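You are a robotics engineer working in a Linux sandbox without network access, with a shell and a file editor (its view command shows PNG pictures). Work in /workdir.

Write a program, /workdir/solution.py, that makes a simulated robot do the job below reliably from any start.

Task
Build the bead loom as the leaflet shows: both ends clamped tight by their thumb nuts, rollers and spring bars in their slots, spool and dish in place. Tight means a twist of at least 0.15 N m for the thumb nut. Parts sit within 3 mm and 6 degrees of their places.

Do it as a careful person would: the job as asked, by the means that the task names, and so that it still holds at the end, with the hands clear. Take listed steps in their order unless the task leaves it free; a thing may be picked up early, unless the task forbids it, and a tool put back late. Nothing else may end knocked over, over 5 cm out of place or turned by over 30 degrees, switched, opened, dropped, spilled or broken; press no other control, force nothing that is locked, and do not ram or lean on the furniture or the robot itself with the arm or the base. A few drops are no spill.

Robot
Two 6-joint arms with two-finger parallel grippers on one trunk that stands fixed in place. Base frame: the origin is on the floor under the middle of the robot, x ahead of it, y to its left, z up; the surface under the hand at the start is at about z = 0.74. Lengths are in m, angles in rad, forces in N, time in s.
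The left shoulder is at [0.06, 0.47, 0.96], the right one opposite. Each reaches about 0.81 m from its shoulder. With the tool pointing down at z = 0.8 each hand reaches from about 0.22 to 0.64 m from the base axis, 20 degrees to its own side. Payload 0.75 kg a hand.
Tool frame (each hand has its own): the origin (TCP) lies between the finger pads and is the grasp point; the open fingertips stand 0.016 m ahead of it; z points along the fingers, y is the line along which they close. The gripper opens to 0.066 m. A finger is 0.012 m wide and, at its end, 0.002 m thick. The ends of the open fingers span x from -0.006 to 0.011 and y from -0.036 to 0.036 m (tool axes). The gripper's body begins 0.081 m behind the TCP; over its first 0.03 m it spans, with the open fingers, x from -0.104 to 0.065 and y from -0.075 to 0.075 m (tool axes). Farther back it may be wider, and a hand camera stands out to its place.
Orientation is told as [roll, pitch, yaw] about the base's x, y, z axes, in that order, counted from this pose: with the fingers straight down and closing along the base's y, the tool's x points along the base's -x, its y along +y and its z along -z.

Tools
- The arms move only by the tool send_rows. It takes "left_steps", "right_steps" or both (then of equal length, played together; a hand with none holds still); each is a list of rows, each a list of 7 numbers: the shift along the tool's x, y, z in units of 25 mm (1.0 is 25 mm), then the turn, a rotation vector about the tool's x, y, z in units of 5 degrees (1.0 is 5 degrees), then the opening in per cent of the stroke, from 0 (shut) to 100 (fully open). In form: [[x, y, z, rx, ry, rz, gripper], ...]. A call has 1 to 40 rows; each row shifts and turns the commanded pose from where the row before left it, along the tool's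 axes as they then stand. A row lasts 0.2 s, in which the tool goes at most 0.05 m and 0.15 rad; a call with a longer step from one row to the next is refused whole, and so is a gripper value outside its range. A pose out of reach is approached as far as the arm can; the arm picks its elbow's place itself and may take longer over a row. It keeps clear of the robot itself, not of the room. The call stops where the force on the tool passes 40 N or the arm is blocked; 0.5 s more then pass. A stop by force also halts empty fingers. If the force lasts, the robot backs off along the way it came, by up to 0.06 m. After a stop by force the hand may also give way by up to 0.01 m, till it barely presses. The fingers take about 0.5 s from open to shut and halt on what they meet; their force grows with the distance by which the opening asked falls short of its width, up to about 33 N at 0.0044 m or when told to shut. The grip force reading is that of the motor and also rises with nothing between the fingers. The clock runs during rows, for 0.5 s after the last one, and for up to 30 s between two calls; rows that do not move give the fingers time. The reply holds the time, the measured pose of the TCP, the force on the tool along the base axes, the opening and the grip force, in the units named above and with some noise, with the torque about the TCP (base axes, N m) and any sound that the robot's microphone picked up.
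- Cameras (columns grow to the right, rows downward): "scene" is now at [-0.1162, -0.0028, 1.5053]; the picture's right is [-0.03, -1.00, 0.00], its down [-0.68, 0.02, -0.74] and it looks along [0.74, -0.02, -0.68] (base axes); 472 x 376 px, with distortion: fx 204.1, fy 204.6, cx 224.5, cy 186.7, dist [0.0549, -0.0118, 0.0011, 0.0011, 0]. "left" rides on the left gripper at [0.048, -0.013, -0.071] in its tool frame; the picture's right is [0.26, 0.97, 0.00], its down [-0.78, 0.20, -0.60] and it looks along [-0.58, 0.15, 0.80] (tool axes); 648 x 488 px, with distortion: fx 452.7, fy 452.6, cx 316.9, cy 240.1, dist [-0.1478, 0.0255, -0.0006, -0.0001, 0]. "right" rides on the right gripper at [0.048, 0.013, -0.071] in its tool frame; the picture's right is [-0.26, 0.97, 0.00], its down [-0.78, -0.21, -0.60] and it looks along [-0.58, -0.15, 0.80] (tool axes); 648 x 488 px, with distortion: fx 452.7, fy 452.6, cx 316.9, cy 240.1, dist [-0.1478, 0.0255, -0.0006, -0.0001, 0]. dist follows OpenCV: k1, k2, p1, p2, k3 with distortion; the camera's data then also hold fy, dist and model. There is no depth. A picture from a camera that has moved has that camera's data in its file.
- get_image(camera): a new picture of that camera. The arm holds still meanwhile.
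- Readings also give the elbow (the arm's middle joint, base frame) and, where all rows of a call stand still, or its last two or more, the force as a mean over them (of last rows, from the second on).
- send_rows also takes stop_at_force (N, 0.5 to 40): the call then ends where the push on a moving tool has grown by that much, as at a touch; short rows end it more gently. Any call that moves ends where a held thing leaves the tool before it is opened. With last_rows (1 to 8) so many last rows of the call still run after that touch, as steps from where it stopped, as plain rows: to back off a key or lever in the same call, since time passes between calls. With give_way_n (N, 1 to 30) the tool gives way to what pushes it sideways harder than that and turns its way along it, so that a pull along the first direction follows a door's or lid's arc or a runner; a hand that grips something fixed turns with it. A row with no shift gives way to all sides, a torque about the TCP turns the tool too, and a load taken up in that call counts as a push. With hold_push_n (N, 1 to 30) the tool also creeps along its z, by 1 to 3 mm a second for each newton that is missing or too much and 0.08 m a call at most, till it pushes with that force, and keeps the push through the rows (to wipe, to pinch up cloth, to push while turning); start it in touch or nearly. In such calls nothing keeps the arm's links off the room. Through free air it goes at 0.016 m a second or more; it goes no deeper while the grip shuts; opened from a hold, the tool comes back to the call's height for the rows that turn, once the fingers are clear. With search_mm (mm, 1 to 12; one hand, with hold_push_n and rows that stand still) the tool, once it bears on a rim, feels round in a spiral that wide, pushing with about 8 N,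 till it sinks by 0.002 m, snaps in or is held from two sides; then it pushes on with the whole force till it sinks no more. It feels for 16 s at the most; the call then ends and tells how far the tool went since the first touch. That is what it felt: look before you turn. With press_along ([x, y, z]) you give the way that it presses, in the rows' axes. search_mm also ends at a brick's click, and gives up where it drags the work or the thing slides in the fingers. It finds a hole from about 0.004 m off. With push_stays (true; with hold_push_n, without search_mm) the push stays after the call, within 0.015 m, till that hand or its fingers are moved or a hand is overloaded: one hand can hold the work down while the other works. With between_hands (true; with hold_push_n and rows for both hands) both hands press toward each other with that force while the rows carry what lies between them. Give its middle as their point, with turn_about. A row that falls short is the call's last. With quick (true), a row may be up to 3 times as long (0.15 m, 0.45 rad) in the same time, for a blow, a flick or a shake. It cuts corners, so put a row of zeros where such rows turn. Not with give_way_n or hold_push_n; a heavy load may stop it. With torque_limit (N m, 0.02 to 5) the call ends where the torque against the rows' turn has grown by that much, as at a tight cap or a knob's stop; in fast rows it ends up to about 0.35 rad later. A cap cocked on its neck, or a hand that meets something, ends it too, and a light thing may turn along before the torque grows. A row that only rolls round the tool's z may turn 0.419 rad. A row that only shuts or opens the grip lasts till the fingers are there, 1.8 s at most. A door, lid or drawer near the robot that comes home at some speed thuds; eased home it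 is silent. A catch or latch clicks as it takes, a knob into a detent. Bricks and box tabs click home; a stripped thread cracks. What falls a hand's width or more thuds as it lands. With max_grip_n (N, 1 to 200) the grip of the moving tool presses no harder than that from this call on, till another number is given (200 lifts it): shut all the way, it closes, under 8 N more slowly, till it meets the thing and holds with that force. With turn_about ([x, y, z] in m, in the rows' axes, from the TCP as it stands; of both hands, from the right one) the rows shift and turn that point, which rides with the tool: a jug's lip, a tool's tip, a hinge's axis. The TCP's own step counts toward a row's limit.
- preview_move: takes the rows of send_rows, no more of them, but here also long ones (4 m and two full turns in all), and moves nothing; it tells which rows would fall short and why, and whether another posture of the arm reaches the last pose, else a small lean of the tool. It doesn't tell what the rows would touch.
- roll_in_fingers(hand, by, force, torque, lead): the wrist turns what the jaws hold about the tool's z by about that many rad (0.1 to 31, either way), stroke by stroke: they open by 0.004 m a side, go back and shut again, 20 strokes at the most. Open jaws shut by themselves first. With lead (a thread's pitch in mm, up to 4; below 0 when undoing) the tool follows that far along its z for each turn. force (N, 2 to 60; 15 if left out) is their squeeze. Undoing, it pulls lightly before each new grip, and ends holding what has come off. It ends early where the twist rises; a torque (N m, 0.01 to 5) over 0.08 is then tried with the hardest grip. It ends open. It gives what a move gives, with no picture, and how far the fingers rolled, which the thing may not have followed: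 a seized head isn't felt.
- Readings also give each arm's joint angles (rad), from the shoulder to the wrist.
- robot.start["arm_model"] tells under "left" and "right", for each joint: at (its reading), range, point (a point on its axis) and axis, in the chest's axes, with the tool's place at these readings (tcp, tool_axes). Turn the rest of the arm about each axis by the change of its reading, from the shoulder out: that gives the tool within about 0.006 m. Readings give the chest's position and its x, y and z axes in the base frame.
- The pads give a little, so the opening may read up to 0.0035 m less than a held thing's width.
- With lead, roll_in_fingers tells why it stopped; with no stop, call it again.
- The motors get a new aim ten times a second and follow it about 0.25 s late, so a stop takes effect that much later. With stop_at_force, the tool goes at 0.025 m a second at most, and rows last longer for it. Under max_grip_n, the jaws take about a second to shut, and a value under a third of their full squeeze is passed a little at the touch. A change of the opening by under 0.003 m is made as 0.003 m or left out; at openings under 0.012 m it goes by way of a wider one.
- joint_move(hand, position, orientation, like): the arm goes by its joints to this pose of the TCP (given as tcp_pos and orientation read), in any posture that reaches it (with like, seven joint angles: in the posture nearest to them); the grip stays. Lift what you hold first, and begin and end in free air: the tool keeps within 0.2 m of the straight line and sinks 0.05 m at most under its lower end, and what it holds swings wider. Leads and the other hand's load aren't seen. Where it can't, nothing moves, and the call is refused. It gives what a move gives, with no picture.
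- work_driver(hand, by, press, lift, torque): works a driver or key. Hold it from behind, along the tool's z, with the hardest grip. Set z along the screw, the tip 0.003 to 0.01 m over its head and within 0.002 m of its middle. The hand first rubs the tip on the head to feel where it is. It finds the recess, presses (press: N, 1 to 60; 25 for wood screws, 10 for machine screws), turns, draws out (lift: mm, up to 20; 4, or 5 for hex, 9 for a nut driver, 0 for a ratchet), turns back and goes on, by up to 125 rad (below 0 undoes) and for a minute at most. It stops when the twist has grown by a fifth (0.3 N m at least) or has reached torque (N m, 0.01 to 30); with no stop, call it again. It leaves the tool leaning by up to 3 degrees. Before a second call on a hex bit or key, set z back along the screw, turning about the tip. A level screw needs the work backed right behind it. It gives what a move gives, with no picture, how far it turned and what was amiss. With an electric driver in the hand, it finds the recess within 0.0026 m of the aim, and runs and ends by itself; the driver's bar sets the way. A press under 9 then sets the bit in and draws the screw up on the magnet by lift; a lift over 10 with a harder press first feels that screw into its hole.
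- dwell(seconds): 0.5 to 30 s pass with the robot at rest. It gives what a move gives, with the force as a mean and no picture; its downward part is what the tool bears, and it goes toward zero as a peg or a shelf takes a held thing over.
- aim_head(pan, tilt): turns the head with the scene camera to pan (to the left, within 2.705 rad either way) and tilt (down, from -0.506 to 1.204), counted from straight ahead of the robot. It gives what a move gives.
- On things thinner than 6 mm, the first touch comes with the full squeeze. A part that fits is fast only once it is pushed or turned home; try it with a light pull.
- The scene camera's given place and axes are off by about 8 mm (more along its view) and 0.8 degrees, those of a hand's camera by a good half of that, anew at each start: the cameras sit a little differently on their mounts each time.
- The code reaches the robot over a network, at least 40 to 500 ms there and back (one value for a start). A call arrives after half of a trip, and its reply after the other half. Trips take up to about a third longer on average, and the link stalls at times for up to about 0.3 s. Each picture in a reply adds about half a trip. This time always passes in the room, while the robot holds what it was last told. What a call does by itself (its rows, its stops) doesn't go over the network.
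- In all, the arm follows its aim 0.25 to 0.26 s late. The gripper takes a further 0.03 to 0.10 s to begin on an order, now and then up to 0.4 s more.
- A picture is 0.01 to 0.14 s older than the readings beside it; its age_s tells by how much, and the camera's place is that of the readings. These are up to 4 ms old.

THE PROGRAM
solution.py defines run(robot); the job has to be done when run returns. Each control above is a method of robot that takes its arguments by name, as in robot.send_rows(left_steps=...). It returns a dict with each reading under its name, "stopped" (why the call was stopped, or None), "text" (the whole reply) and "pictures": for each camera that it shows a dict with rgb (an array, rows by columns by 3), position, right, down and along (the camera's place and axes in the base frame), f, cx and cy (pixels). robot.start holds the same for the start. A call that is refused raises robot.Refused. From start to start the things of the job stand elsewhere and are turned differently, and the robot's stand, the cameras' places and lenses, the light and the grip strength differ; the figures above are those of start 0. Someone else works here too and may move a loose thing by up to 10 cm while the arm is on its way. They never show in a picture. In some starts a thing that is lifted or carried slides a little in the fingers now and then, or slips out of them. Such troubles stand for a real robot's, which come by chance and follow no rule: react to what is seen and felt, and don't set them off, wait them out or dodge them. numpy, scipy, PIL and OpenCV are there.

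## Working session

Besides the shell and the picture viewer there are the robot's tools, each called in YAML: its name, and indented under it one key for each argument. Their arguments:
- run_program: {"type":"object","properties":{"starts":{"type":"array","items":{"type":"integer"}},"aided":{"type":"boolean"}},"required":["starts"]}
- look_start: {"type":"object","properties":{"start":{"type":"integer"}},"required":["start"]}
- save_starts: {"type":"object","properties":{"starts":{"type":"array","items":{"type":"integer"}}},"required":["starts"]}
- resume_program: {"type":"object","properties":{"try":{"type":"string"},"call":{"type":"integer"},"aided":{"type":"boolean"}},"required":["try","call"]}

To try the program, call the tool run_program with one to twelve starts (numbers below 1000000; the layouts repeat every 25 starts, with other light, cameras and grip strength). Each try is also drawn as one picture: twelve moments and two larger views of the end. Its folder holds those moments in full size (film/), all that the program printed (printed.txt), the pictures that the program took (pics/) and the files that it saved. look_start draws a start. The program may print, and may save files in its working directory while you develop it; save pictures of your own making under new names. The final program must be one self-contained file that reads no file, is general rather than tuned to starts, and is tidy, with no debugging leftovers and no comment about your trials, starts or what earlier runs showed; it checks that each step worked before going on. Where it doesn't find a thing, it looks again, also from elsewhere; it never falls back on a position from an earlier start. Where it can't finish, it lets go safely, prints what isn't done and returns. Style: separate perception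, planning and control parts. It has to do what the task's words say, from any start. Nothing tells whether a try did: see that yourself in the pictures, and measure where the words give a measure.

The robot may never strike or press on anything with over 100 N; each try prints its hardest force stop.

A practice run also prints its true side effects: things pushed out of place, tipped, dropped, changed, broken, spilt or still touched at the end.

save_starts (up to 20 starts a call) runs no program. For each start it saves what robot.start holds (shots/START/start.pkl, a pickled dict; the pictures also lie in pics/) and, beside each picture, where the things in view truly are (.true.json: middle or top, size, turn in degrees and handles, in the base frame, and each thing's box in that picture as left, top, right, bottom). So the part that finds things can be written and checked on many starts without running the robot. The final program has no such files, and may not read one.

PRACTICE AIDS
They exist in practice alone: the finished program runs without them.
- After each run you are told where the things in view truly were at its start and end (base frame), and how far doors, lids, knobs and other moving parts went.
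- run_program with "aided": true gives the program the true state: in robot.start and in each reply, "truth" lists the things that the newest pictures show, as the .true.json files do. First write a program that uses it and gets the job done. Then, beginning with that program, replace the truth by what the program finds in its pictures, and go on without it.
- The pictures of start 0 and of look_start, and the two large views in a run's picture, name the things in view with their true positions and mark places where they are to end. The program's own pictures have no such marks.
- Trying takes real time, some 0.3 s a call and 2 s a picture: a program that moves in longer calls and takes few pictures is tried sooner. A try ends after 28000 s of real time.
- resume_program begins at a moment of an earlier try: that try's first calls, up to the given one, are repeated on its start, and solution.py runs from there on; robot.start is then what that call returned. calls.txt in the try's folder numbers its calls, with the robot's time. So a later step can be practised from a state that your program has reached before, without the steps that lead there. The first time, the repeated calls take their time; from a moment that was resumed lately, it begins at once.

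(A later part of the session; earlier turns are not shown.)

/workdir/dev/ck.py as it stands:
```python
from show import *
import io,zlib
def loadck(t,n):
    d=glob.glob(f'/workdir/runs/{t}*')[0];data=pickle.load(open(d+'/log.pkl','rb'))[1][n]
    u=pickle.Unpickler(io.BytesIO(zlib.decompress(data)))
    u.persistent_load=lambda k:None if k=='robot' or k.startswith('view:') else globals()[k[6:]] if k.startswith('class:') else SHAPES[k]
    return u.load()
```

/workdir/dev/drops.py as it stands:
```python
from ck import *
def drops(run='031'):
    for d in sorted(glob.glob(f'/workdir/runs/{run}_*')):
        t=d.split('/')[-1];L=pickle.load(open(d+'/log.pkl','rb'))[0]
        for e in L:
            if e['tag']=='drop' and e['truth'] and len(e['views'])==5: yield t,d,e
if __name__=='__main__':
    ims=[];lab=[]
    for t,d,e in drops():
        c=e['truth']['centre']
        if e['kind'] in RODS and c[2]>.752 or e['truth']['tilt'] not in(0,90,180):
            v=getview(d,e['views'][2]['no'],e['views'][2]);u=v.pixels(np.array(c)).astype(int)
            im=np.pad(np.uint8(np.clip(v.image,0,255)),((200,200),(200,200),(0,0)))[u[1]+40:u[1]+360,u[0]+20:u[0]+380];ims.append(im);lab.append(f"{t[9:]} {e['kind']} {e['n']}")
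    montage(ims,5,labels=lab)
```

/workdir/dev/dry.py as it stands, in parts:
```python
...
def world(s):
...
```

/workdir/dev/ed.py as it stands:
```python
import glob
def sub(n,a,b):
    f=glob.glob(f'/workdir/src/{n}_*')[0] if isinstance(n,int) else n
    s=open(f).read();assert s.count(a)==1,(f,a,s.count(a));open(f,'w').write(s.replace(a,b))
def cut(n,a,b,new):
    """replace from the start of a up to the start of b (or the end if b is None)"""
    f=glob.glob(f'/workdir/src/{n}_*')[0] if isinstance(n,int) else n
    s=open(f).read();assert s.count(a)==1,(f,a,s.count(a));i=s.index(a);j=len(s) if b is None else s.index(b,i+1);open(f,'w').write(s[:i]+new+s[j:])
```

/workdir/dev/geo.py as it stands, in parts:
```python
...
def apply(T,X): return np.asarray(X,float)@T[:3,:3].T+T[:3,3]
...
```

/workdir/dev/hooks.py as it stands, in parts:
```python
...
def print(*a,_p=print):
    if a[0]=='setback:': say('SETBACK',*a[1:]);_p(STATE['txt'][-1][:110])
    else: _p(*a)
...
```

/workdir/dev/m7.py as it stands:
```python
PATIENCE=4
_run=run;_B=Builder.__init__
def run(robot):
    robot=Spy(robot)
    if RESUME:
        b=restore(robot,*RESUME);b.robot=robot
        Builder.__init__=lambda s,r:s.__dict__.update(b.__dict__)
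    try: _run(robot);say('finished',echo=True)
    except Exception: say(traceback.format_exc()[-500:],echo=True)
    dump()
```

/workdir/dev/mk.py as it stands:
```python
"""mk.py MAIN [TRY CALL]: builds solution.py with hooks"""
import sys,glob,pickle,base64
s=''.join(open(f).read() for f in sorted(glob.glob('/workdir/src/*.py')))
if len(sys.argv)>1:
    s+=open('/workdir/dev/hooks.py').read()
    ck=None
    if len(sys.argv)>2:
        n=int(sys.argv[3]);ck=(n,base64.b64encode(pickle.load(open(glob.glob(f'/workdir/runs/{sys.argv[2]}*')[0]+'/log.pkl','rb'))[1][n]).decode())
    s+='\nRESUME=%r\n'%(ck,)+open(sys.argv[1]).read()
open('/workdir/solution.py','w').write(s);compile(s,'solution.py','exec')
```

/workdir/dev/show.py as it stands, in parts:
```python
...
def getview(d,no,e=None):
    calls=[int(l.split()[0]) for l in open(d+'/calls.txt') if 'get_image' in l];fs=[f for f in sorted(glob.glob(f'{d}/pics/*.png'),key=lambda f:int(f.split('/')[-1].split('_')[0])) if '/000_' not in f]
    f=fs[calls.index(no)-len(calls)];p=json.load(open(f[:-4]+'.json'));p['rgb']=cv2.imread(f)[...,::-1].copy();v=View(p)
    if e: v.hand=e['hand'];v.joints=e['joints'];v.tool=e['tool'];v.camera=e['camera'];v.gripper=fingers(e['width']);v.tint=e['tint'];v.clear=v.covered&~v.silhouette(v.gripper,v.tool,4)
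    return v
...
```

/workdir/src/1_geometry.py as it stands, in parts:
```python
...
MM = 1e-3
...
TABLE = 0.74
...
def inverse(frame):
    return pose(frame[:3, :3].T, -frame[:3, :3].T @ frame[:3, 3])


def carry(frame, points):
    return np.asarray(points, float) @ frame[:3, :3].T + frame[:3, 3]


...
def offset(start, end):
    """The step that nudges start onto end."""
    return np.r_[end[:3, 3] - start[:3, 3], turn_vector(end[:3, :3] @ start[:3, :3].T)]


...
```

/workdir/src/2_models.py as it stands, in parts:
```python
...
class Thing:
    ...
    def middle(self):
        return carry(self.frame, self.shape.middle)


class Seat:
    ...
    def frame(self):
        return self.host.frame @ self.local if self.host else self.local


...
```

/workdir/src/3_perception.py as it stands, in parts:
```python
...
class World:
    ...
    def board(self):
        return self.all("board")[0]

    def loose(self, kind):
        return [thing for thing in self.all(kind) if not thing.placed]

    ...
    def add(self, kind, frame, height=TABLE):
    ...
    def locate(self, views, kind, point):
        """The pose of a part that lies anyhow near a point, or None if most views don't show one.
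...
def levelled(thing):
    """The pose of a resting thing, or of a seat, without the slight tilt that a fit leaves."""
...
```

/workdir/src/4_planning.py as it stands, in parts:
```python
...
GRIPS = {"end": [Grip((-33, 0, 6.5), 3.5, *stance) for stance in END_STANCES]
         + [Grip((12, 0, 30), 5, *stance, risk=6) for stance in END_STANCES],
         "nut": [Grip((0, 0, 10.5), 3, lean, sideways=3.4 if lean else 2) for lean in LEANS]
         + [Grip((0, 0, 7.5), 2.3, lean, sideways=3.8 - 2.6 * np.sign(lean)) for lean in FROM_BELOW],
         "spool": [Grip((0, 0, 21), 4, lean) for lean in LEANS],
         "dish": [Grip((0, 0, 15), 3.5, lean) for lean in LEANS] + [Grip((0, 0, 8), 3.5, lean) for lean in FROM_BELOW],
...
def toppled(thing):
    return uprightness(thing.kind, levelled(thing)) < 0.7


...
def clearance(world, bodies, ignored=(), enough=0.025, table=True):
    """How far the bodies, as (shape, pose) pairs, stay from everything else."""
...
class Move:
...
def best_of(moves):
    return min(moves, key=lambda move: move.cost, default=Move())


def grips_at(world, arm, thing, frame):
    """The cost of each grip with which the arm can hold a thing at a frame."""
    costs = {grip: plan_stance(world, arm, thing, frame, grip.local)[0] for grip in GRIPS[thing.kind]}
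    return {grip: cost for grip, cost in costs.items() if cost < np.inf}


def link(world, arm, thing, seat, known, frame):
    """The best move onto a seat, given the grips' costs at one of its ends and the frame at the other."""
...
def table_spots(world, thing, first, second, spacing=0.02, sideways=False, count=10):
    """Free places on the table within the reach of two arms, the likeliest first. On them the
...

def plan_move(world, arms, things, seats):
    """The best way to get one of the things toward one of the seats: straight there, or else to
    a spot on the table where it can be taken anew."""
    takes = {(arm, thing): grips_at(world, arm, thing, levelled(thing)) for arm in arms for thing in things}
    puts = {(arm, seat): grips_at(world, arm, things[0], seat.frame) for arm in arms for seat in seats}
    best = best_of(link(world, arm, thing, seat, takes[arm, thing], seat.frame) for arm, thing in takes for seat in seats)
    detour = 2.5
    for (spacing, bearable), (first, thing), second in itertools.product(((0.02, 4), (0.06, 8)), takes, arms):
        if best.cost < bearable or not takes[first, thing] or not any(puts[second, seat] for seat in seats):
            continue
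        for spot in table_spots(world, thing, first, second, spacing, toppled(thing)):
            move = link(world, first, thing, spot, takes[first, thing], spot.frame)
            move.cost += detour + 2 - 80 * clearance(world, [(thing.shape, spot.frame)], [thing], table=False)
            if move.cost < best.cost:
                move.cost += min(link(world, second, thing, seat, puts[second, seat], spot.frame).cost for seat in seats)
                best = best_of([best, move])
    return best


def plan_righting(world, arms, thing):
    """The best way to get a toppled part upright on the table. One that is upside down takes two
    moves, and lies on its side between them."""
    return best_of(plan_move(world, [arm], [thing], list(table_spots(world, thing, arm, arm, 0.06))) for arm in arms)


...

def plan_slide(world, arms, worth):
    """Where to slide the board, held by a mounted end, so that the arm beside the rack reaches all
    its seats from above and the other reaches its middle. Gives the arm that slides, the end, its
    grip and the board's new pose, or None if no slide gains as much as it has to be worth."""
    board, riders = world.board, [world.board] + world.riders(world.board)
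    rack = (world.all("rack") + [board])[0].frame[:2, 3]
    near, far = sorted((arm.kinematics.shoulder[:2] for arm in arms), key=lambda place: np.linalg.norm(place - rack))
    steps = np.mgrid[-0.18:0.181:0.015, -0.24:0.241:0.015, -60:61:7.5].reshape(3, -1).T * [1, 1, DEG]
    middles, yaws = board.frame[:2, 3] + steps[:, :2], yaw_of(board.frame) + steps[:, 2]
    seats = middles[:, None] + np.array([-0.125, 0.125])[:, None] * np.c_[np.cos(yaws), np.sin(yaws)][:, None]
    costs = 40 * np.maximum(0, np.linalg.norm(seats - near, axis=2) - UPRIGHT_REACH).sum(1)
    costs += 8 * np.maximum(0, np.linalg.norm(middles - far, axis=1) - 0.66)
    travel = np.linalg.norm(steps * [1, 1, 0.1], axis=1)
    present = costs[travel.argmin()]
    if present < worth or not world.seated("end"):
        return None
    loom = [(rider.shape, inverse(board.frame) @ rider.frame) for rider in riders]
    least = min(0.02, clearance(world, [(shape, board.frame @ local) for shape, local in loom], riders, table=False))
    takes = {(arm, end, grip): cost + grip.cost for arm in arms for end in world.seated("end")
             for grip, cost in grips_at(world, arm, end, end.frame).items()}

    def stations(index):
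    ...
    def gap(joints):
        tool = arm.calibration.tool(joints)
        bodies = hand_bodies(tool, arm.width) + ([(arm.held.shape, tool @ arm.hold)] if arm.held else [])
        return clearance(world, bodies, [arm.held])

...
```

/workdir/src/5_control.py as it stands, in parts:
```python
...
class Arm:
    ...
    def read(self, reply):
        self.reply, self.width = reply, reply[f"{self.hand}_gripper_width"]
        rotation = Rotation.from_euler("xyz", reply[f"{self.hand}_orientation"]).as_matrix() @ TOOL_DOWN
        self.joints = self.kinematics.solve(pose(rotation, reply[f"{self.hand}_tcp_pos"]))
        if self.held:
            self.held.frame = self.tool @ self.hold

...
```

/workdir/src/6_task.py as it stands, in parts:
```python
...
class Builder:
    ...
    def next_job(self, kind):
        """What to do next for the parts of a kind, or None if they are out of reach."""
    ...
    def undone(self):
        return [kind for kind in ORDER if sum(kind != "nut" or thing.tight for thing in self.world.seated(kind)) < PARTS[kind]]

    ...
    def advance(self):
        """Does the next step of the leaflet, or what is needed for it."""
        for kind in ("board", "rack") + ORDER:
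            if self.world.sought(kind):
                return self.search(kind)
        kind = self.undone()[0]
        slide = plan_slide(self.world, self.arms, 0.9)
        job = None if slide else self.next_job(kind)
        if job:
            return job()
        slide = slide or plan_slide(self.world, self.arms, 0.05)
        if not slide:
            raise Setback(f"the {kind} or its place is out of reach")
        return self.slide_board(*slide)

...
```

```bash
cd /workdir/dev; cat > /tmp/e.py <<'EOF'
from ed import *
cut(4,'def plan_move(','def plan_righting(','''def plan_move(world, arms, things, seats):
    """The best way to get one of the things toward one of the seats: straight there, or else to
    a spot on the table where it can be taken anew."""
    takes = {(arm, thing): grips_at(world, arm, thing, levelled(thing)) for arm in arms for thing in things}
    best = best_of(link(world, arm, thing, seat, takes[arm, thing], seat.frame) for arm, thing in takes for seat in seats)
    puts, detour = functools.lru_cache(None)(lambda arm, seat: grips_at(world, arm, things[0], seat.frame)), 4.5
    for (spacing, bearable), (first, thing), second in itertools.product(((0.02, 4), (0.06, 8)), takes, arms):
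        if best.cost < bearable or not takes[first, thing] or not any(puts(second, seat) for seat in seats):
            continue
        for spot in table_spots(world, thing, first, second, spacing, toppled(thing)):
            move = link(world, first, thing, spot, takes[first, thing], spot.frame)
            move.cost += detour - 80 * clearance(world, [(thing.shape, spot.frame)], [thing], table=False)
            if move.cost < best.cost:
                move.cost += min(link(world, second, thing, seat, puts(second, seat), spot.frame).cost for seat in seats)
                best = best_of([best, move])
    return best


''')
EOF
PYTHONPATH=. python /tmp/e.py; cat > an27.py <<'EOF'
# replans every checkpoint of a run and compares with the log
from ck import *
import re
for t in sys.argv[1:]:
    d=glob.glob(f'/workdir/runs/{t}*')[0];txt=open(d+'/log.txt').read().split('\n')
    for i,l in enumerate(txt):
        if l.endswith('CHECKPOINT') and 'CARRY_OUT' in txt[i+1]:
            b=loadck(t,int(l.split()[0]));t0=time.time();j=b.next_job(b.undone()[0]);m=j.args[0]
            print(txt[i+1].split(' ',3)[3][:110],'|',m.arm.hand,(m.seat.frame[:3,3]*1e3).round(),'%.1f'%m.cost,'%.1fs'%(time.time()-t0),flush=True)
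EOF
timeout 500 python an27.py 033_start54 033_start68
```

```text
left end[353.1 377.3 740. ]->end[482.8 210.9 760. ] cost 1.4 lean 0 | left [483. 211. 760.] 1.4 0.1s
right end[ 420.3 -260.8  740. ]->end[360.7  -5.2 760.6] cost 2.0 lean -12 | right [361.  -5. 761.] 2.0 0.0s
right nut[ 520.3 -218.9  739.4]->nut[385.2  24.7 769.2] cost 0.6 lean 10 | right [385.  25. 769.] 0.6 0.5s
left nut[586.6  66.8 739.6]->nut[453.4 117.6 769.8] cost 1.4 lean 28 | left [453. 118. 770.] 1.4 0.2s
left roller[652.9 332.5 756.1]->roller[501.1 186.5 789.2] cost 1.5 lean 15 | left [501. 186. 789.] 1.5 0.6s
left roller[636.2 404.3 756.4]->roller[320.3 -38.5 789. ] cost 1.1 lean 8 | left [320. -38. 789.] 1.1 0.5s
left bar[644.7 364.  755.9]->bar[482.5 160.8 815.8] cost 0.9 lean 8 | left [482. 161. 816.] 0.9 0.7s
left bar[661.7 293.8 755.1]->bar[340.9 -13.3 816.3] cost 1.7 lean 15 | left [341. -13. 816.] 1.7 0.3s
right spool[ 557.8 -138.3  739.5]->spool[384.   96.5 759.7] cost 0.7 lean 28 | right [384.  97. 760.] 0.7 0.0s
right dish[ 657.2 -201.8  740. ]->dish[432.4  58.1 752.7] cost 1.8 lean 35 | right [432.  58. 753.] 1.8 0.3s
right dish[ 475. -135.  740.]->dish[432.4  58.1 752.7] cost 1.2 lean 20 | right [432.  58. 753.] 1.2 0.4s
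left end[262.5 353.9 740.7]->end[316.5 110.1 760.6] cost 2.2 lean -15 | left [316. 110. 761.] 2.2 0.0s
left end[445. 270. 740.]->end[315.6 110.4 760.1] cost 1.4 lean 0 | left [316. 110. 760.] 1.4 0.0s
left end[ 359.2 -127.3  740.5]->end[325. 225. 740.] cost 4.8 lean -35 | left [325. 225. 740.] 4.8 2.1s
left end[325. 225. 740.]->end[496.1 137.5 760.6] cost 1.5 lean 0 | left [496. 137. 761.] 1.5 0.0s
right nut[519.5 -99.2 739.5]->nut[349.5  59.8 769.5] cost 0.7 lean 10 | right [350.  60. 770.] 0.7 0.5s
right nut[ 665.7 -141.5  739.4]->nut[478.8 106.6 769.8] cost 2.1 lean 40 | right [479. 107. 770.] 2.1 0.1s
left roller[620.5 417.8 755.9]->roller[300.9 -12.2 790.2] cost 1.1 lean 8 | left [301. -12. 790.] 1.1 1.5s
left roller[583.1 345.4 756.2]->roller[533.2 158.9 789. ] cost 1.1 lean 8 | left [533. 159. 789.] 1.1 0.7s
left roller[400.  210.  748.8]->roller[532.4 161.7 789.7] cost 1.5 lean 8 | left [532. 162. 790.] 1.5 0.7s
left bar[599.8 377.8 755.6]->bar[327.1   8.1 816. ] cost 0.5 lean 0 | left [327.   8. 816.] 0.5 1.1s
left bar[565.6 312.7 754.7]->bar[506.9 141.3 815.4] cost 0.6 lean 0 | left [507. 141. 815.] 0.6 0.5s
right spool[650.1 -81.  739.7]->spool[438.4  46.4 760.3] cost 1.3 lean 40 | right [438.  46. 760.] 1.3 0.0s
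right dish[ 719.5 -251.8  739.8]->dish[401.3  96.8 753.3] cost 1.9 lean 35 | right [401.  97. 753.] 1.9 0.2s
```

```bash
cd /workdir/dev; cat > an28.py <<'EOF'
from drops import *
for t,d,e in drops():
    if (t[9:],e['n']) not in (('5',179),('6',263)): continue
    b=loadck(t,e['n']);w=b.world;c=np.array(e['truth']['centre']);k=e['kind'];V=[getview(d,x['no'],x) for x in e['views']]
    r=w.locate(V[2:],k,c+.004);th=w.add(k,r,r[2,3]);print(t,e['n'],k,carry(inverse(w.board.frame),r[:3,3])*1e3,(inverse(w.board.frame)@r)[:3,0],r[:3,3])
    for arm in b.arms:
        g=grips_at(w,arm,th,levelled(th));print(arm.hand,[(GRIPS[k].index(x),round(c,1)) for x,c in g.items()])
EOF
python an28.py
```

```text
031_start5 179 bar [ 49.56 -67.74   7.08] [ 1.   -0.01 -0.01] [0.48 0.11 0.75]
left []
right []
031_start6 263 bar [-89.82   9.08  35.06] [-0.11  0.99 -0.01] [0.37 0.1  0.78]
left [(16, np.float64(2.3)), (17, np.float64(1.1)), (18, np.float64(0.3)), (29, np.float64(0.5)), (30, np.float64(0.4)), (31, np.float64(2.0))]
right []
```

```bash
cd /workdir/dev; cat > /tmp/e.py <<'EOF'
from ed import *
sub(4,'''def plan_slide(world, arms, worth):
    """Where to slide the board, held by a mounted end, so that the arm beside the rack reaches all
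    its seats from above and the other reaches its middle. Gives the arm that slides, the end, its
    grip and the board's new pose, or None if no slide gains as much as it has to be worth."""''','''def plan_slide(world, arms, worth, wanted=()):
    """Where to slide the board, held by a mounted end, so that the arm beside the rack reaches all
    its seats from above, the other reaches its middle, and the wanted parts lie clear of it. Gives the arm
    that slides, the end, its grip and the board's new pose, or None if no slide gains enough to be worth it."""''')
sub(4,'''    travel = np.linalg.norm(steps * [1, 1, 0.1], axis=1)
''','''    for part in wanted:
        if part.middle[2] < TABLE + 18 * MM:
            points = Rotation.from_rotvec(-yaws[:, None] * Z).apply(np.c_[part.middle[:2] - middles, 0 * yaws])
            costs += 50 * np.maximum(0, 0.045 - board.shape.gap(points))
    travel = np.linalg.norm(steps * [1, 1, 0.1], axis=1)
''')
sub(6,'plan_slide(self.world, self.arms, 0.05)','plan_slide(self.world, self.arms, 0.05, self.world.loose(kind))')
EOF
PYTHONPATH=. python /tmp/e.py; cat > an28.py <<'EOF'
from drops import *
for t,d,e in drops():
    if (t[9:],e['n']) not in (('5',179),): continue
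    b=loadck(t,e['n']);w=b.world;c=np.array(e['truth']['centre']);k=e['kind'];V=[getview(d,x['no'],x) for x in e['views']]
    r=w.locate(V[2:],k,c+.004);th=w.add(k,r,r[2,3]);print(t,e['n'],k,carry(inverse(w.board.frame),r[:3,3])*1e3,(inverse(w.board.frame)@r)[:3,0],r[:3,3])
    t0=time.time();s=plan_slide(w,b.arms,.05,w.loose(k));print(time.time()-t0,s and (s[0].hand,offset(w.board.frame,s[3])))
    w.move(w.board,s[3]);print(carry(inverse(w.board.frame),r[:3,3])*1e3)
    for arm in b.arms:
        g=grips_at(w,arm,th,levelled(th));print(arm.hand,[(GRIPS[k].index(x),round(float(c),1)) for x,c in g.items()])
EOF
python an28.py
```

```text
031_start5 179 bar [ 49.56 -67.74   7.08] [ 1.   -0.01 -0.01] [0.48 0.11 0.75]
8.421754121780396 ('left', array([-0.18,  0.02,  0.  ,  0.  , -0.  , -0.79]))
[ -18.34 -162.43    6.79]
left [(0, 1.0), (1, 1.2), (2, 1.5), (7, 0.5), (8, 0.6), (9, 1.0), (10, 0.7), (11, 0.9), (12, 0.9), (13, 1.0), (14, 1.2), (15, 1.1), (16, 0.7), (17, 1.0), (18, 1.4), (19, 1.2), (20, 1.1), (21, 0.7), (22, 1.0), (23, 1.3), (25, 1.0), (26, 0.7), (27, 1.0), (28, 1.2), (30, 1.0), (31, 1.2), (32, 1.0), (33, 1.2)]
right []
```

```bash
cd /workdir; cp -r src src_bak_033; python dev/mk.py dev/m7.py
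```

```text
(no output)
```

run_program:
  starts: [100,101,102,103,105,106,108,119,120,121,122,123]

```text
start 100: the program ran to its end; ended at 951 s after 496 calls; force stops 0; side effects: none; picture: runs/034_start100/film.png
truly, at the start (base frame, m): bead loom board middle [0.461, 0.059, 0.763], turned 20.0 degrees; bead loom end middle [0.42, 0.29, 0.771], turned -43.0 degrees; warp roller middle [0.576, 0.346, 0.756], turned -71.0 degrees; spring bar middle [0.588, 0.31, 0.755], turned -71.0 degrees; bead loom end middle [0.45, -0.17, 0.771], turned -40.0 degrees; warp roller middle [0.601, 0.274, 0.756], turned -71.0 degrees; spring bar middle [0.613, 0.239, 0.755], turned -71.0 degrees; bead dish middle [0.614, -0.265, 0.751], turned 75.0 degrees; warp spool middle [0.705, -0.302, 0.757], turned 59.0 degrees; thumb nut middle [0.624, -0.117, 0.747], turned -116.0 degrees; thumb nut middle [0.586, -0.199, 0.747], turned -154.0 degrees; roller rest middle [0.595, 0.292, 0.752], turned -71.0 degrees
truly, at the end (base frame, m): bead loom board middle [0.416, 0.045, 0.763], turned 33.0 degrees; bead loom end middle [0.33, -0.01, 0.791], turned -148.0 degrees; warp roller middle [0.295, -0.033, 0.79], turned -148.0 degrees; spring bar middle [0.322, -0.016, 0.816], turned -148.0 degrees; bead loom end middle [0.502, 0.1, 0.791], turned 32.0 degrees; warp roller middle [0.538, 0.122, 0.79], turned -148.0 degrees; spring bar middle [0.511, 0.105, 0.816], turned -148.0 degrees; bead dish middle [0.43, 0.023, 0.764], turned 134.0 degrees; warp spool middle [0.397, 0.075, 0.777], turned 147.0 degrees; thumb nut middle [0.47, 0.079, 0.777], turned -127.0 degrees; thumb nut middle [0.362, 0.011, 0.777], turned 166.0 degrees; roller rest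 middle [0.593, 0.292, 0.752], turned -71.0 degrees
432 858s SETBACK no room to grip the spool
496 951s finished

start 101: the program ran to its end; ended at 1370 s after 555 calls; force stops 0; side effects: none; picture: runs/034_start101/film.png
truly, at the start (base frame, m): bead loom board middle [0.468, -0.02, 0.763], turned 171.0 degrees; bead loom end middle [0.436, 0.263, 0.771], turned 175.0 degrees; warp roller middle [0.586, 0.295, 0.756], turned -103.0 degrees; spring bar middle [0.577, 0.258, 0.755], turned -103.0 degrees; bead loom end middle [0.35, -0.258, 0.771], turned 52.0 degrees; warp roller middle [0.569, 0.221, 0.756], turned -103.0 degrees; spring bar middle [0.561, 0.184, 0.755], turned -103.0 degrees; bead dish middle [0.52, -0.342, 0.751], turned 7.0 degrees; warp spool middle [0.62, -0.156, 0.757], turned 44.0 degrees; thumb nut middle [0.519, -0.145, 0.747], turned 143.0 degrees; thumb nut middle [0.542, -0.211, 0.747], turned -132.0 degrees
truly, at the end (base frame, m): bead loom board middle [0.351, 0.084, 0.763], turned -127.0 degrees; bead loom end middle [0.413, 0.166, 0.791], turned 53.0 degrees; warp roller middle [0.439, 0.199, 0.79], turned -127.0 degrees; spring bar middle [0.42, 0.173, 0.816], turned -127.0 degrees; bead loom end middle [0.29, 0.003, 0.791], turned -127.0 degrees; warp roller middle [0.265, -0.031, 0.79], turned -127.0 degrees; spring bar middle [0.284, -0.005, 0.816], turned -127.0 degrees; bead dish middle [0.331, 0.1, 0.764], turned 118.0 degrees; warp spool middle [0.38, 0.063, 0.777], turned 66.0 degrees; thumb nut middle [0.313, 0.033, 0.777], turned 52.0 degrees; thumb nut middle [0.39, 0.135, 0.777], turned -89.0 degrees; roller rest middle [0.572, 0.242, 0.752], turned -103.0 degrees
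555 1370s finished

start 102: the program ran to its end; ended at 1009 s after 517 calls; force stops 0; side effects: none; picture: runs/034_start102/film.png
truly, at the start (base frame, m): bead loom board middle [0.452, 0.047, 0.763], turned -22.0 degrees; bead loom end middle [0.375, 0.254, 0.771], turned -34.0 degrees; warp roller middle [0.603, 0.355, 0.756], turned -93.0 degrees; spring bar middle [0.601, 0.317, 0.755], turned -93.0 degrees; bead loom end middle [0.419, -0.149, 0.771], turned 3.0 degrees; warp roller middle [0.599, 0.279, 0.756], turned -93.0 degrees; spring bar middle [0.597, 0.241, 0.755], turned -93.0 degrees; bead dish middle [0.652, -0.363, 0.751], turned -71.0 degrees; warp spool middle [0.631, -0.155, 0.757], turned -97.0 degrees; thumb nut middle [0.551, -0.117, 0.747], turned -84.0 degrees; thumb nut middle [0.584, -0.278, 0.747], turned -128.0 degrees
truly, at the end (base frame, m): bead loom board middle [0.419, 0.071, 0.763], turned 35.0 degrees; bead loom end middle [0.335, 0.013, 0.791], turned -145.0 degrees; warp roller middle [0.3, -0.011, 0.79], turned -145.0 degrees; spring bar middle [0.327, 0.007, 0.816], turned -145.0 degrees; bead loom end middle [0.503, 0.129, 0.791], turned 34.0 degrees; warp roller middle [0.538, 0.152, 0.79], turned -146.0 degrees; spring bar middle [0.511, 0.134, 0.816], turned -146.0 degrees; bead dish middle [0.434, 0.05, 0.764], turned -36.0 degrees; warp spool middle [0.399, 0.101, 0.777], turned -63.0 degrees; thumb nut middle [0.472, 0.107, 0.777], turned -29.0 degrees; thumb nut middle [0.366, 0.035, 0.777], turned -149.0 degrees; roller rest middle [0.601, 0.297, 0.752], turned -93.0 degrees
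517 1009s finished

start 103: the program ran to its end; ended at 1187 s after 555 calls; force stops 1, the hardest at 40 N; side effects: none; picture: runs/034_start103/film.png
truly, at the start (base frame, m): bead loom board middle [0.467, 0.02, 0.763], turned 28.0 degrees; bead loom end middle [0.406, 0.262, 0.771], turned 76.0 degrees; warp roller middle [0.623, 0.341, 0.756], turned -99.0 degrees; spring bar middle [0.618, 0.304, 0.755], turned -99.0 degrees; bead loom end middle [0.364, -0.212, 0.771], turned -53.0 degrees; warp roller middle [0.612, 0.266, 0.756], turned -99.0 degrees; spring bar middle [0.606, 0.229, 0.755], turned -99.0 degrees; bead dish middle [0.737, -0.216, 0.751], turned 179.0 degrees; warp spool middle [0.685, -0.156, 0.757], turned 172.0 degrees; thumb nut middle [0.473, -0.201, 0.747], turned 145.0 degrees; thumb nut middle [0.54, -0.196, 0.747], turned -143.0 degrees; roller rest middle [0.614, 0.284, 0.752], turned -99.0 degrees
truly, at the end (base frame, m): bead loom board middle [0.403, 0.057, 0.763], turned 36.0 degrees; bead loom end middle [0.486, 0.117, 0.791], turned 35.0 degrees; warp roller middle [0.287, -0.028, 0.79], turned -144.0 degrees; spring bar middle [0.313, -0.008, 0.816], turned -144.0 degrees; bead loom end middle [0.32, -0.003, 0.791], turned -144.0 degrees; warp roller middle [0.52, 0.141, 0.79], turned -145.0 degrees; spring bar middle [0.494, 0.123, 0.816], turned -145.0 degrees; bead dish middle [0.737, -0.216, 0.751], turned 179.0 degrees; warp spool middle [0.382, 0.086, 0.777], turned 164.0 degrees; thumb nut middle [0.455, 0.094, 0.777], turned -136.0 degrees; thumb nut middle [0.351, 0.019, 0.777], turned 179.0 degrees; roller rest middle [0.614, 0.285, 0.752], turned -99.0 degrees
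416 961s SETBACK the spool isn't where it was
472 1065s SETBACK the right arm was stopped: stopped in row 2 (right hand): the force on the tool passed its l
533 1160s SETBACK the dish or its place is out of reach
537 1166s SETBACK the dish or its place is out of reach
541 1169s SETBACK the dish or its place is out of reach
545 1174s SETBACK the dish or its place is out of reach
549 1178s SETBACK the dish or its place is out of reach
not done: dish
555 1187s finished

start 105: the program ran to its end; ended at 1506 s after 631 calls; force stops 0; side effects: none; picture: runs/034_start105/film.png
truly, at the start (base frame, m): bead loom board middle [0.509, 0.035, 0.763], turned 165.0 degrees; bead loom end middle [0.379, 0.308, 0.771], turned 148.0 degrees; warp roller middle [0.567, 0.356, 0.756], turned -113.0 degrees; spring bar middle [0.552, 0.321, 0.755], turned -113.0 degrees; bead loom end middle [0.371, -0.3, 0.771], turned -22.0 degrees; warp roller middle [0.537, 0.286, 0.756], turned -113.0 degrees; spring bar middle [0.522, 0.252, 0.755], turned -113.0 degrees; bead dish middle [0.577, -0.253, 0.751], turned 6.0 degrees; warp spool middle [0.55, -0.123, 0.757], turned 15.0 degrees; thumb nut middle [0.494, -0.24, 0.747], turned -105.0 degrees; thumb nut middle [0.435, -0.163, 0.747], turned 163.0 degrees; roller rest middle [0.544, 0.303, 0.752], turned -113.0 degrees
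truly, at the end (base frame, m): bead loom board middle [0.376, 0.056, 0.763], turned -139.0 degrees; bead loom end middle [0.299, -0.011, 0.791], turned -138.0 degrees; warp roller middle [0.485, 0.151, 0.79], turned -139.0 degrees; spring bar middle [0.46, 0.13, 0.816], turned -139.0 degrees; bead loom end middle [0.453, 0.124, 0.791], turned 41.0 degrees; warp roller middle [0.269, -0.039, 0.79], turned -138.0 degrees; spring bar middle [0.292, -0.018, 0.816], turned -138.0 degrees; bead dish middle [0.359, 0.076, 0.764], turned 76.0 degrees; warp spool middle [0.4, 0.029, 0.777], turned 25.0 degrees; thumb nut middle [0.424, 0.098, 0.777], turned 144.0 degrees; thumb nut middle [0.328, 0.014, 0.777], turned 114.0 degrees; roller rest middle [0.544, 0.305, 0.752], turned -114.0 degrees
352 919s SETBACK the fingers slid off the nut
353 920s SETBACK the left arm was stopped: stopped in row 1 (left hand): the held thing left the tool; the com
369 955s SETBACK the fingers slid off the nut
370 957s SETBACK the left arm was stopped: stopped in row 1 (left hand): the held thing left the tool; the com
631 1506s finished

start 106: the program ran to its end; ended at 1451 s after 639 calls; force stops 0; side effects: none; picture: runs/034_start106/film.png
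truly, at the start (base frame, m): bead loom board middle [0.454, 0.058, 0.763], turned -22.0 degrees; bead loom end middle [0.472, 0.302, 0.771], turned -61.0 degrees; warp roller middle [0.637, 0.374, 0.756], turned -104.0 degrees; spring bar middle [0.628, 0.337, 0.755], turned -104.0 degrees; bead loom end middle [0.355, -0.239, 0.771], turned 12.0 degrees; warp roller middle [0.619, 0.3, 0.756], turned -104.0 degrees; spring bar middle [0.61, 0.263, 0.755], turned -104.0 degrees; bead dish middle [0.577, -0.319, 0.751], turned 16.0 degrees; warp spool middle [0.579, -0.111, 0.757], turned 101.0 degrees; thumb nut middle [0.495, -0.179, 0.747], turned 77.0 degrees; thumb nut middle [0.551, -0.202, 0.747], turned -124.0 degrees; roller rest middle [0.624, 0.318, 0.752], turned -104.0 degrees
truly, at the end (base frame, m): bead loom board middle [0.426, 0.057, 0.763], turned 39.0 degrees; bead loom end middle [0.346, -0.006, 0.791], turned -141.0 degrees; warp roller middle [0.314, -0.033, 0.79], turned -141.0 degrees; spring bar middle [0.339, -0.013, 0.816], turned -141.0 degrees; bead loom end middle [0.505, 0.122, 0.791], turned 39.0 degrees; warp roller middle [0.539, 0.148, 0.79], turned -141.0 degrees; spring bar middle [0.513, 0.127, 0.816], turned -141.0 degrees; bead dish middle [0.443, 0.038, 0.764], turned 74.0 degrees; warp spool middle [0.404, 0.086, 0.777], turned 141.0 degrees; thumb nut middle [0.476, 0.098, 0.777], turned 104.0 degrees; thumb nut middle [0.376, 0.017, 0.777], turned -136.0 degrees; roller rest middle [0.622, 0.316, 0.752], turned -103.0 degrees
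639 1451s finished

start 108: the program ran to its end; ended at 1062 s after 476 calls; force stops 0; side effects: none; picture: runs/034_start108/film.png
truly, at the start (base frame, m): bead loom board middle [0.403, 0.105, 0.763], turned 73.0 degrees; bead loom end middle [0.408, 0.407, 0.771], turned 113.0 degrees; warp roller middle [0.593, 0.327, 0.756], turned -90.0 degrees; spring bar middle [0.593, 0.289, 0.755], turned -90.0 degrees; bead loom end middle [0.464, -0.193, 0.771], turned 3.0 degrees; warp roller middle [0.593, 0.251, 0.756], turned -90.0 degrees; spring bar middle [0.593, 0.213, 0.755], turned -90.0 degrees; bead dish middle [0.697, -0.159, 0.751], turned 153.0 degrees; warp spool middle [0.583, 0.024, 0.757], turned 125.0 degrees; thumb nut middle [0.614, -0.149, 0.747], turned 106.0 degrees; thumb nut middle [0.573, -0.261, 0.747], turned 22.0 degrees; roller rest middle [0.593, 0.27, 0.752], turned -90.0 degrees
truly, at the end (base frame, m): bead loom board middle [0.387, 0.087, 0.763], turned 69.0 degrees; bead loom end middle [0.424, 0.182, 0.791], turned 69.0 degrees; warp roller middle [0.439, 0.221, 0.79], turned -111.0 degrees; spring bar middle [0.427, 0.191, 0.816], turned -111.0 degrees; bead loom end middle [0.351, -0.008, 0.791], turned -111.0 degrees; warp roller middle [0.335, -0.047, 0.79], turned -112.0 degrees; spring bar middle [0.347, -0.017, 0.816], turned -112.0 degrees; bead dish middle [0.411, 0.078, 0.764], turned -147.0 degrees; warp spool middle [0.354, 0.1, 0.777], turned -7.0 degrees; thumb nut middle [0.41, 0.147, 0.777], turned 68.0 degrees; thumb nut middle [0.364, 0.027, 0.777], turned -19.0 degrees; roller rest middle [0.592, 0.272, 0.752], turned -90.0 degrees; loom peg middle [0.469, -0.688, 0.776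], turned -90.0 degrees; loom peg middle [0.513, -0.688, 0.776], turned -90.0 degrees; loom peg middle [0.469, -0.732, 0.776], turned -90.0 degrees
90 154s SETBACK the right arm was stopped: stopped in row 6 (right hand): the held thing left the tool; the co
476 1062s finished

start 119: the program ran to its end; ended at 907 s after 464 calls; force stops 0; side effects: none; picture: runs/034_start119/film.png
truly, at the start (base frame, m): bead loom board middle [0.378, 0.013, 0.763], turned 150.0 degrees; bead loom end middle [0.448, 0.284, 0.771], turned -131.0 degrees; warp roller middle [0.57, 0.305, 0.756], turned -91.0 degrees; spring bar middle [0.57, 0.267, 0.755], turned -91.0 degrees; bead loom end middle [0.387, -0.189, 0.771], turned 24.0 degrees; warp roller middle [0.57, 0.229, 0.756], turned -91.0 degrees; spring bar middle [0.569, 0.191, 0.755], turned -91.0 degrees; bead dish middle [0.718, -0.244, 0.751], turned -100.0 degrees; warp spool middle [0.605, -0.042, 0.757], turned -128.0 degrees; thumb nut middle [0.585, -0.097, 0.747], turned 4.0 degrees; thumb nut middle [0.604, -0.253, 0.747], turned 79.0 degrees; roller rest middle [0.57, 0.247, 0.752], turned -91.0 degrees
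truly, at the end (base frame, m): bead loom board middle [0.352, 0.106, 0.763], turned 102.0 degrees; bead loom end middle [0.331, 0.206, 0.791], turned 102.0 degrees; warp roller middle [0.322, 0.247, 0.79], turned -78.0 degrees; spring bar middle [0.328, 0.215, 0.816], turned -78.0 degrees; bead loom end middle [0.372, 0.006, 0.791], turned -79.0 degrees; warp roller middle [0.381, -0.036, 0.79], turned -79.0 degrees; spring bar middle [0.375, -0.004, 0.816], turned -79.0 degrees; bead dish middle [0.377, 0.111, 0.764], turned -78.0 degrees; warp spool middle [0.316, 0.099, 0.777], turned -126.0 degrees; thumb nut middle [0.339, 0.169, 0.777], turned -1.0 degrees; thumb nut middle [0.365, 0.043, 0.777], turned 104.0 degrees; roller rest middle [0.566, 0.25, 0.752], turned -88.0 degrees
401 808s SETBACK no room to grip the spool
464 906s finished

start 120: the program ran to its end; ended at 1115 s after 539 calls; force stops 0; side effects: none; picture: runs/034_start120/film.png
truly, at the start (base frame, m): bead loom board middle [0.466, 0.044, 0.763], turned 24.0 degrees; bead loom end middle [0.446, 0.386, 0.771], turned -112.0 degrees; warp roller middle [0.583, 0.389, 0.756], turned -90.0 degrees; spring bar middle [0.584, 0.351, 0.755], turned -90.0 degrees; bead loom end middle [0.345, -0.261, 0.771], turned 102.0 degrees; warp roller middle [0.584, 0.313, 0.756], turned -90.0 degrees; spring bar middle [0.584, 0.275, 0.755], turned -90.0 degrees; bead dish middle [0.707, -0.211, 0.751], turned -12.0 degrees; warp spool middle [0.577, -0.234, 0.757], turned -86.0 degrees; thumb nut middle [0.518, -0.216, 0.747], turned -81.0 degrees; thumb nut middle [0.445, -0.149, 0.747], turned 58.0 degrees; roller rest middle [0.584, 0.332, 0.752], turned -90.0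 degrees
truly, at the end (base frame, m): bead loom board middle [0.431, 0.064, 0.763], turned 36.0 degrees; bead loom end middle [0.348, 0.004, 0.791], turned -144.0 degrees; warp roller middle [0.315, -0.021, 0.79], turned -144.0 degrees; spring bar middle [0.341, -0.002, 0.816], turned -144.0 degrees; bead loom end middle [0.514, 0.124, 0.791], turned 35.0 degrees; warp roller middle [0.549, 0.148, 0.79], turned -145.0 degrees; spring bar middle [0.523, 0.129, 0.816], turned -145.0 degrees; bead dish middle [0.446, 0.043, 0.764], turned 59.0 degrees; warp spool middle [0.41, 0.093, 0.777], turned -20.0 degrees; thumb nut middle [0.483, 0.101, 0.777], turned 6.0 degrees; thumb nut middle [0.379, 0.027, 0.777], turned 24.0 degrees; roller rest middle [0.581, 0.334, 0.752], turned -90.0 degrees
539 1115s finished

start 121: the program ran to its end; ended at 1247 s after 567 calls; force stops 0; side effects: none; picture: runs/034_start121/film.png
truly, at the start (base frame, m): bead loom board middle [0.462, 0.04, 0.763], turned 173.0 degrees; bead loom end middle [0.42, 0.304, 0.771], turned 126.0 degrees; warp roller middle [0.618, 0.321, 0.756], turned -90.0 degrees; spring bar middle [0.617, 0.283, 0.755], turned -90.0 degrees; bead loom end middle [0.431, -0.187, 0.771], turned 41.0 degrees; warp roller middle [0.617, 0.245, 0.756], turned -90.0 degrees; spring bar middle [0.617, 0.207, 0.755], turned -90.0 degrees; bead dish middle [0.577, -0.094, 0.751], turned -104.0 degrees; warp spool middle [0.645, -0.132, 0.757], turned -134.0 degrees; thumb nut middle [0.588, -0.193, 0.747], turned -45.0 degrees; thumb nut middle [0.522, -0.322, 0.747], turned -172.0 degrees; roller rest middle [0.617, 0.263, 0.752], turned -90.0 degrees; bead loom leaflet middle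 [0.784, 0.104, 0.873], turned -88.0 degrees
truly, at the end (base frame, m): bead loom board middle [0.406, 0.042, 0.763], turned -148.0 degrees; bead loom end middle [0.32, -0.013, 0.791], turned -148.0 degrees; warp roller middle [0.284, -0.035, 0.79], turned -148.0 degrees; spring bar middle [0.311, -0.018, 0.816], turned -148.0 degrees; bead loom end middle [0.492, 0.096, 0.791], turned 32.0 degrees; warp roller middle [0.528, 0.118, 0.79], turned -147.0 degrees; spring bar middle [0.5, 0.102, 0.816], turned -148.0 degrees; bead dish middle [0.392, 0.064, 0.764], turned -62.0 degrees; warp spool middle [0.425, 0.011, 0.777], turned -112.0 degrees; thumb nut middle [0.46, 0.076, 0.777], turned -71.0 degrees; thumb nut middle [0.352, 0.008, 0.777], turned 155.0 degrees; roller rest middle [0.614, 0.265, 0.752], turned -91.0 degrees
567 1247s finished

start 122: the program ran to its end; ended at 921 s after 485 calls; force stops 0; side effects: none; picture: runs/034_start122/film.png
truly, at the start (base frame, m): bead loom board middle [0.448, 0.053, 0.763], turned 10.0 degrees; bead loom end middle [0.401, 0.258, 0.771], turned 172.0 degrees; warp roller middle [0.615, 0.368, 0.756], turned -88.0 degrees; spring bar middle [0.617, 0.33, 0.755], turned -88.0 degrees; bead loom end middle [0.416, -0.224, 0.771], turned 49.0 degrees; warp roller middle [0.618, 0.292, 0.756], turned -88.0 degrees; spring bar middle [0.619, 0.254, 0.755], turned -88.0 degrees; bead dish middle [0.654, -0.373, 0.751], turned -47.0 degrees; warp spool middle [0.579, -0.069, 0.757], turned -18.0 degrees; thumb nut middle [0.575, -0.301, 0.747], turned 11.0 degrees; thumb nut middle [0.585, -0.224, 0.747], turned -140.0 degrees; roller rest middle [0.617, 0.311, 0.752], turned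 -88.0 degrees
truly, at the end (base frame, m): bead loom board middle [0.416, 0.053, 0.763], turned 34.0 degrees; bead loom end middle [0.332, -0.004, 0.791], turned -146.0 degrees; warp roller middle [0.298, -0.028, 0.79], turned -146.0 degrees; spring bar middle [0.324, -0.011, 0.816], turned -146.0 degrees; bead loom end middle [0.5, 0.111, 0.791], turned 34.0 degrees; warp roller middle [0.534, 0.134, 0.79], turned -146.0 degrees; spring bar middle [0.508, 0.116, 0.816], turned -146.0 degrees; bead dish middle [0.431, 0.032, 0.764], turned 9.0 degrees; warp spool middle [0.396, 0.083, 0.777], turned 16.0 degrees; thumb nut middle [0.363, 0.017, 0.777], turned -16.0 degrees; thumb nut middle [0.469, 0.09, 0.777], turned 153.0 degrees; roller rest middle [0.614, 0.313, 0.752], turned -89.0 degrees
485 921s finished

start 123: the program ran to its end; ended at 1152 s after 580 calls; force stops 0; side effects: none; picture: runs/034_start123/film.png
truly, at the start (base frame, m): bead loom board middle [0.395, 0.071, 0.763], turned -179.0 degrees; bead loom end middle [0.444, 0.28, 0.771], turned -70.0 degrees; warp roller middle [0.634, 0.425, 0.756], turned -98.0 degrees; spring bar middle [0.629, 0.388, 0.755], turned -98.0 degrees; bead loom end middle [0.372, -0.181, 0.771], turned -89.0 degrees; warp roller middle [0.624, 0.35, 0.756], turned -98.0 degrees; spring bar middle [0.619, 0.312, 0.755], turned -98.0 degrees; bead dish middle [0.671, -0.266, 0.751], turned -104.0 degrees; warp spool middle [0.572, -0.187, 0.757], turned 23.0 degrees; thumb nut middle [0.594, -0.073, 0.747], turned 101.0 degrees; thumb nut middle [0.672, -0.196, 0.747], turned -66.0 degrees; roller rest middle [0.626, 0.368, 0.752], turned -98.0 degrees
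truly, at the end (base frame, m): bead loom board middle [0.403, 0.066, 0.763], turned -154.0 degrees; bead loom end middle [0.311, 0.022, 0.791], turned -154.0 degrees; warp roller middle [0.532, 0.129, 0.79], turned -154.0 degrees; spring bar middle [0.302, 0.017, 0.816], turned -154.0 degrees; bead loom end middle [0.494, 0.111, 0.791], turned 26.0 degrees; warp roller middle [0.274, 0.003, 0.79], turned -154.0 degrees; spring bar middle [0.504, 0.115, 0.816], turned -154.0 degrees; bead dish middle [0.391, 0.09, 0.764], turned -18.0 degrees; warp spool middle [0.419, 0.034, 0.777], turned 49.0 degrees; thumb nut middle [0.345, 0.038, 0.777], turned 166.0 degrees; thumb nut middle [0.46, 0.094, 0.777], turned -78.0 degrees; roller rest middle [0.624, 0.37, 0.752], turned -98.0 degrees; loom peg middle [0.469, -0.738, 0.776], turned -90.0 degrees
580 1152s finished
```

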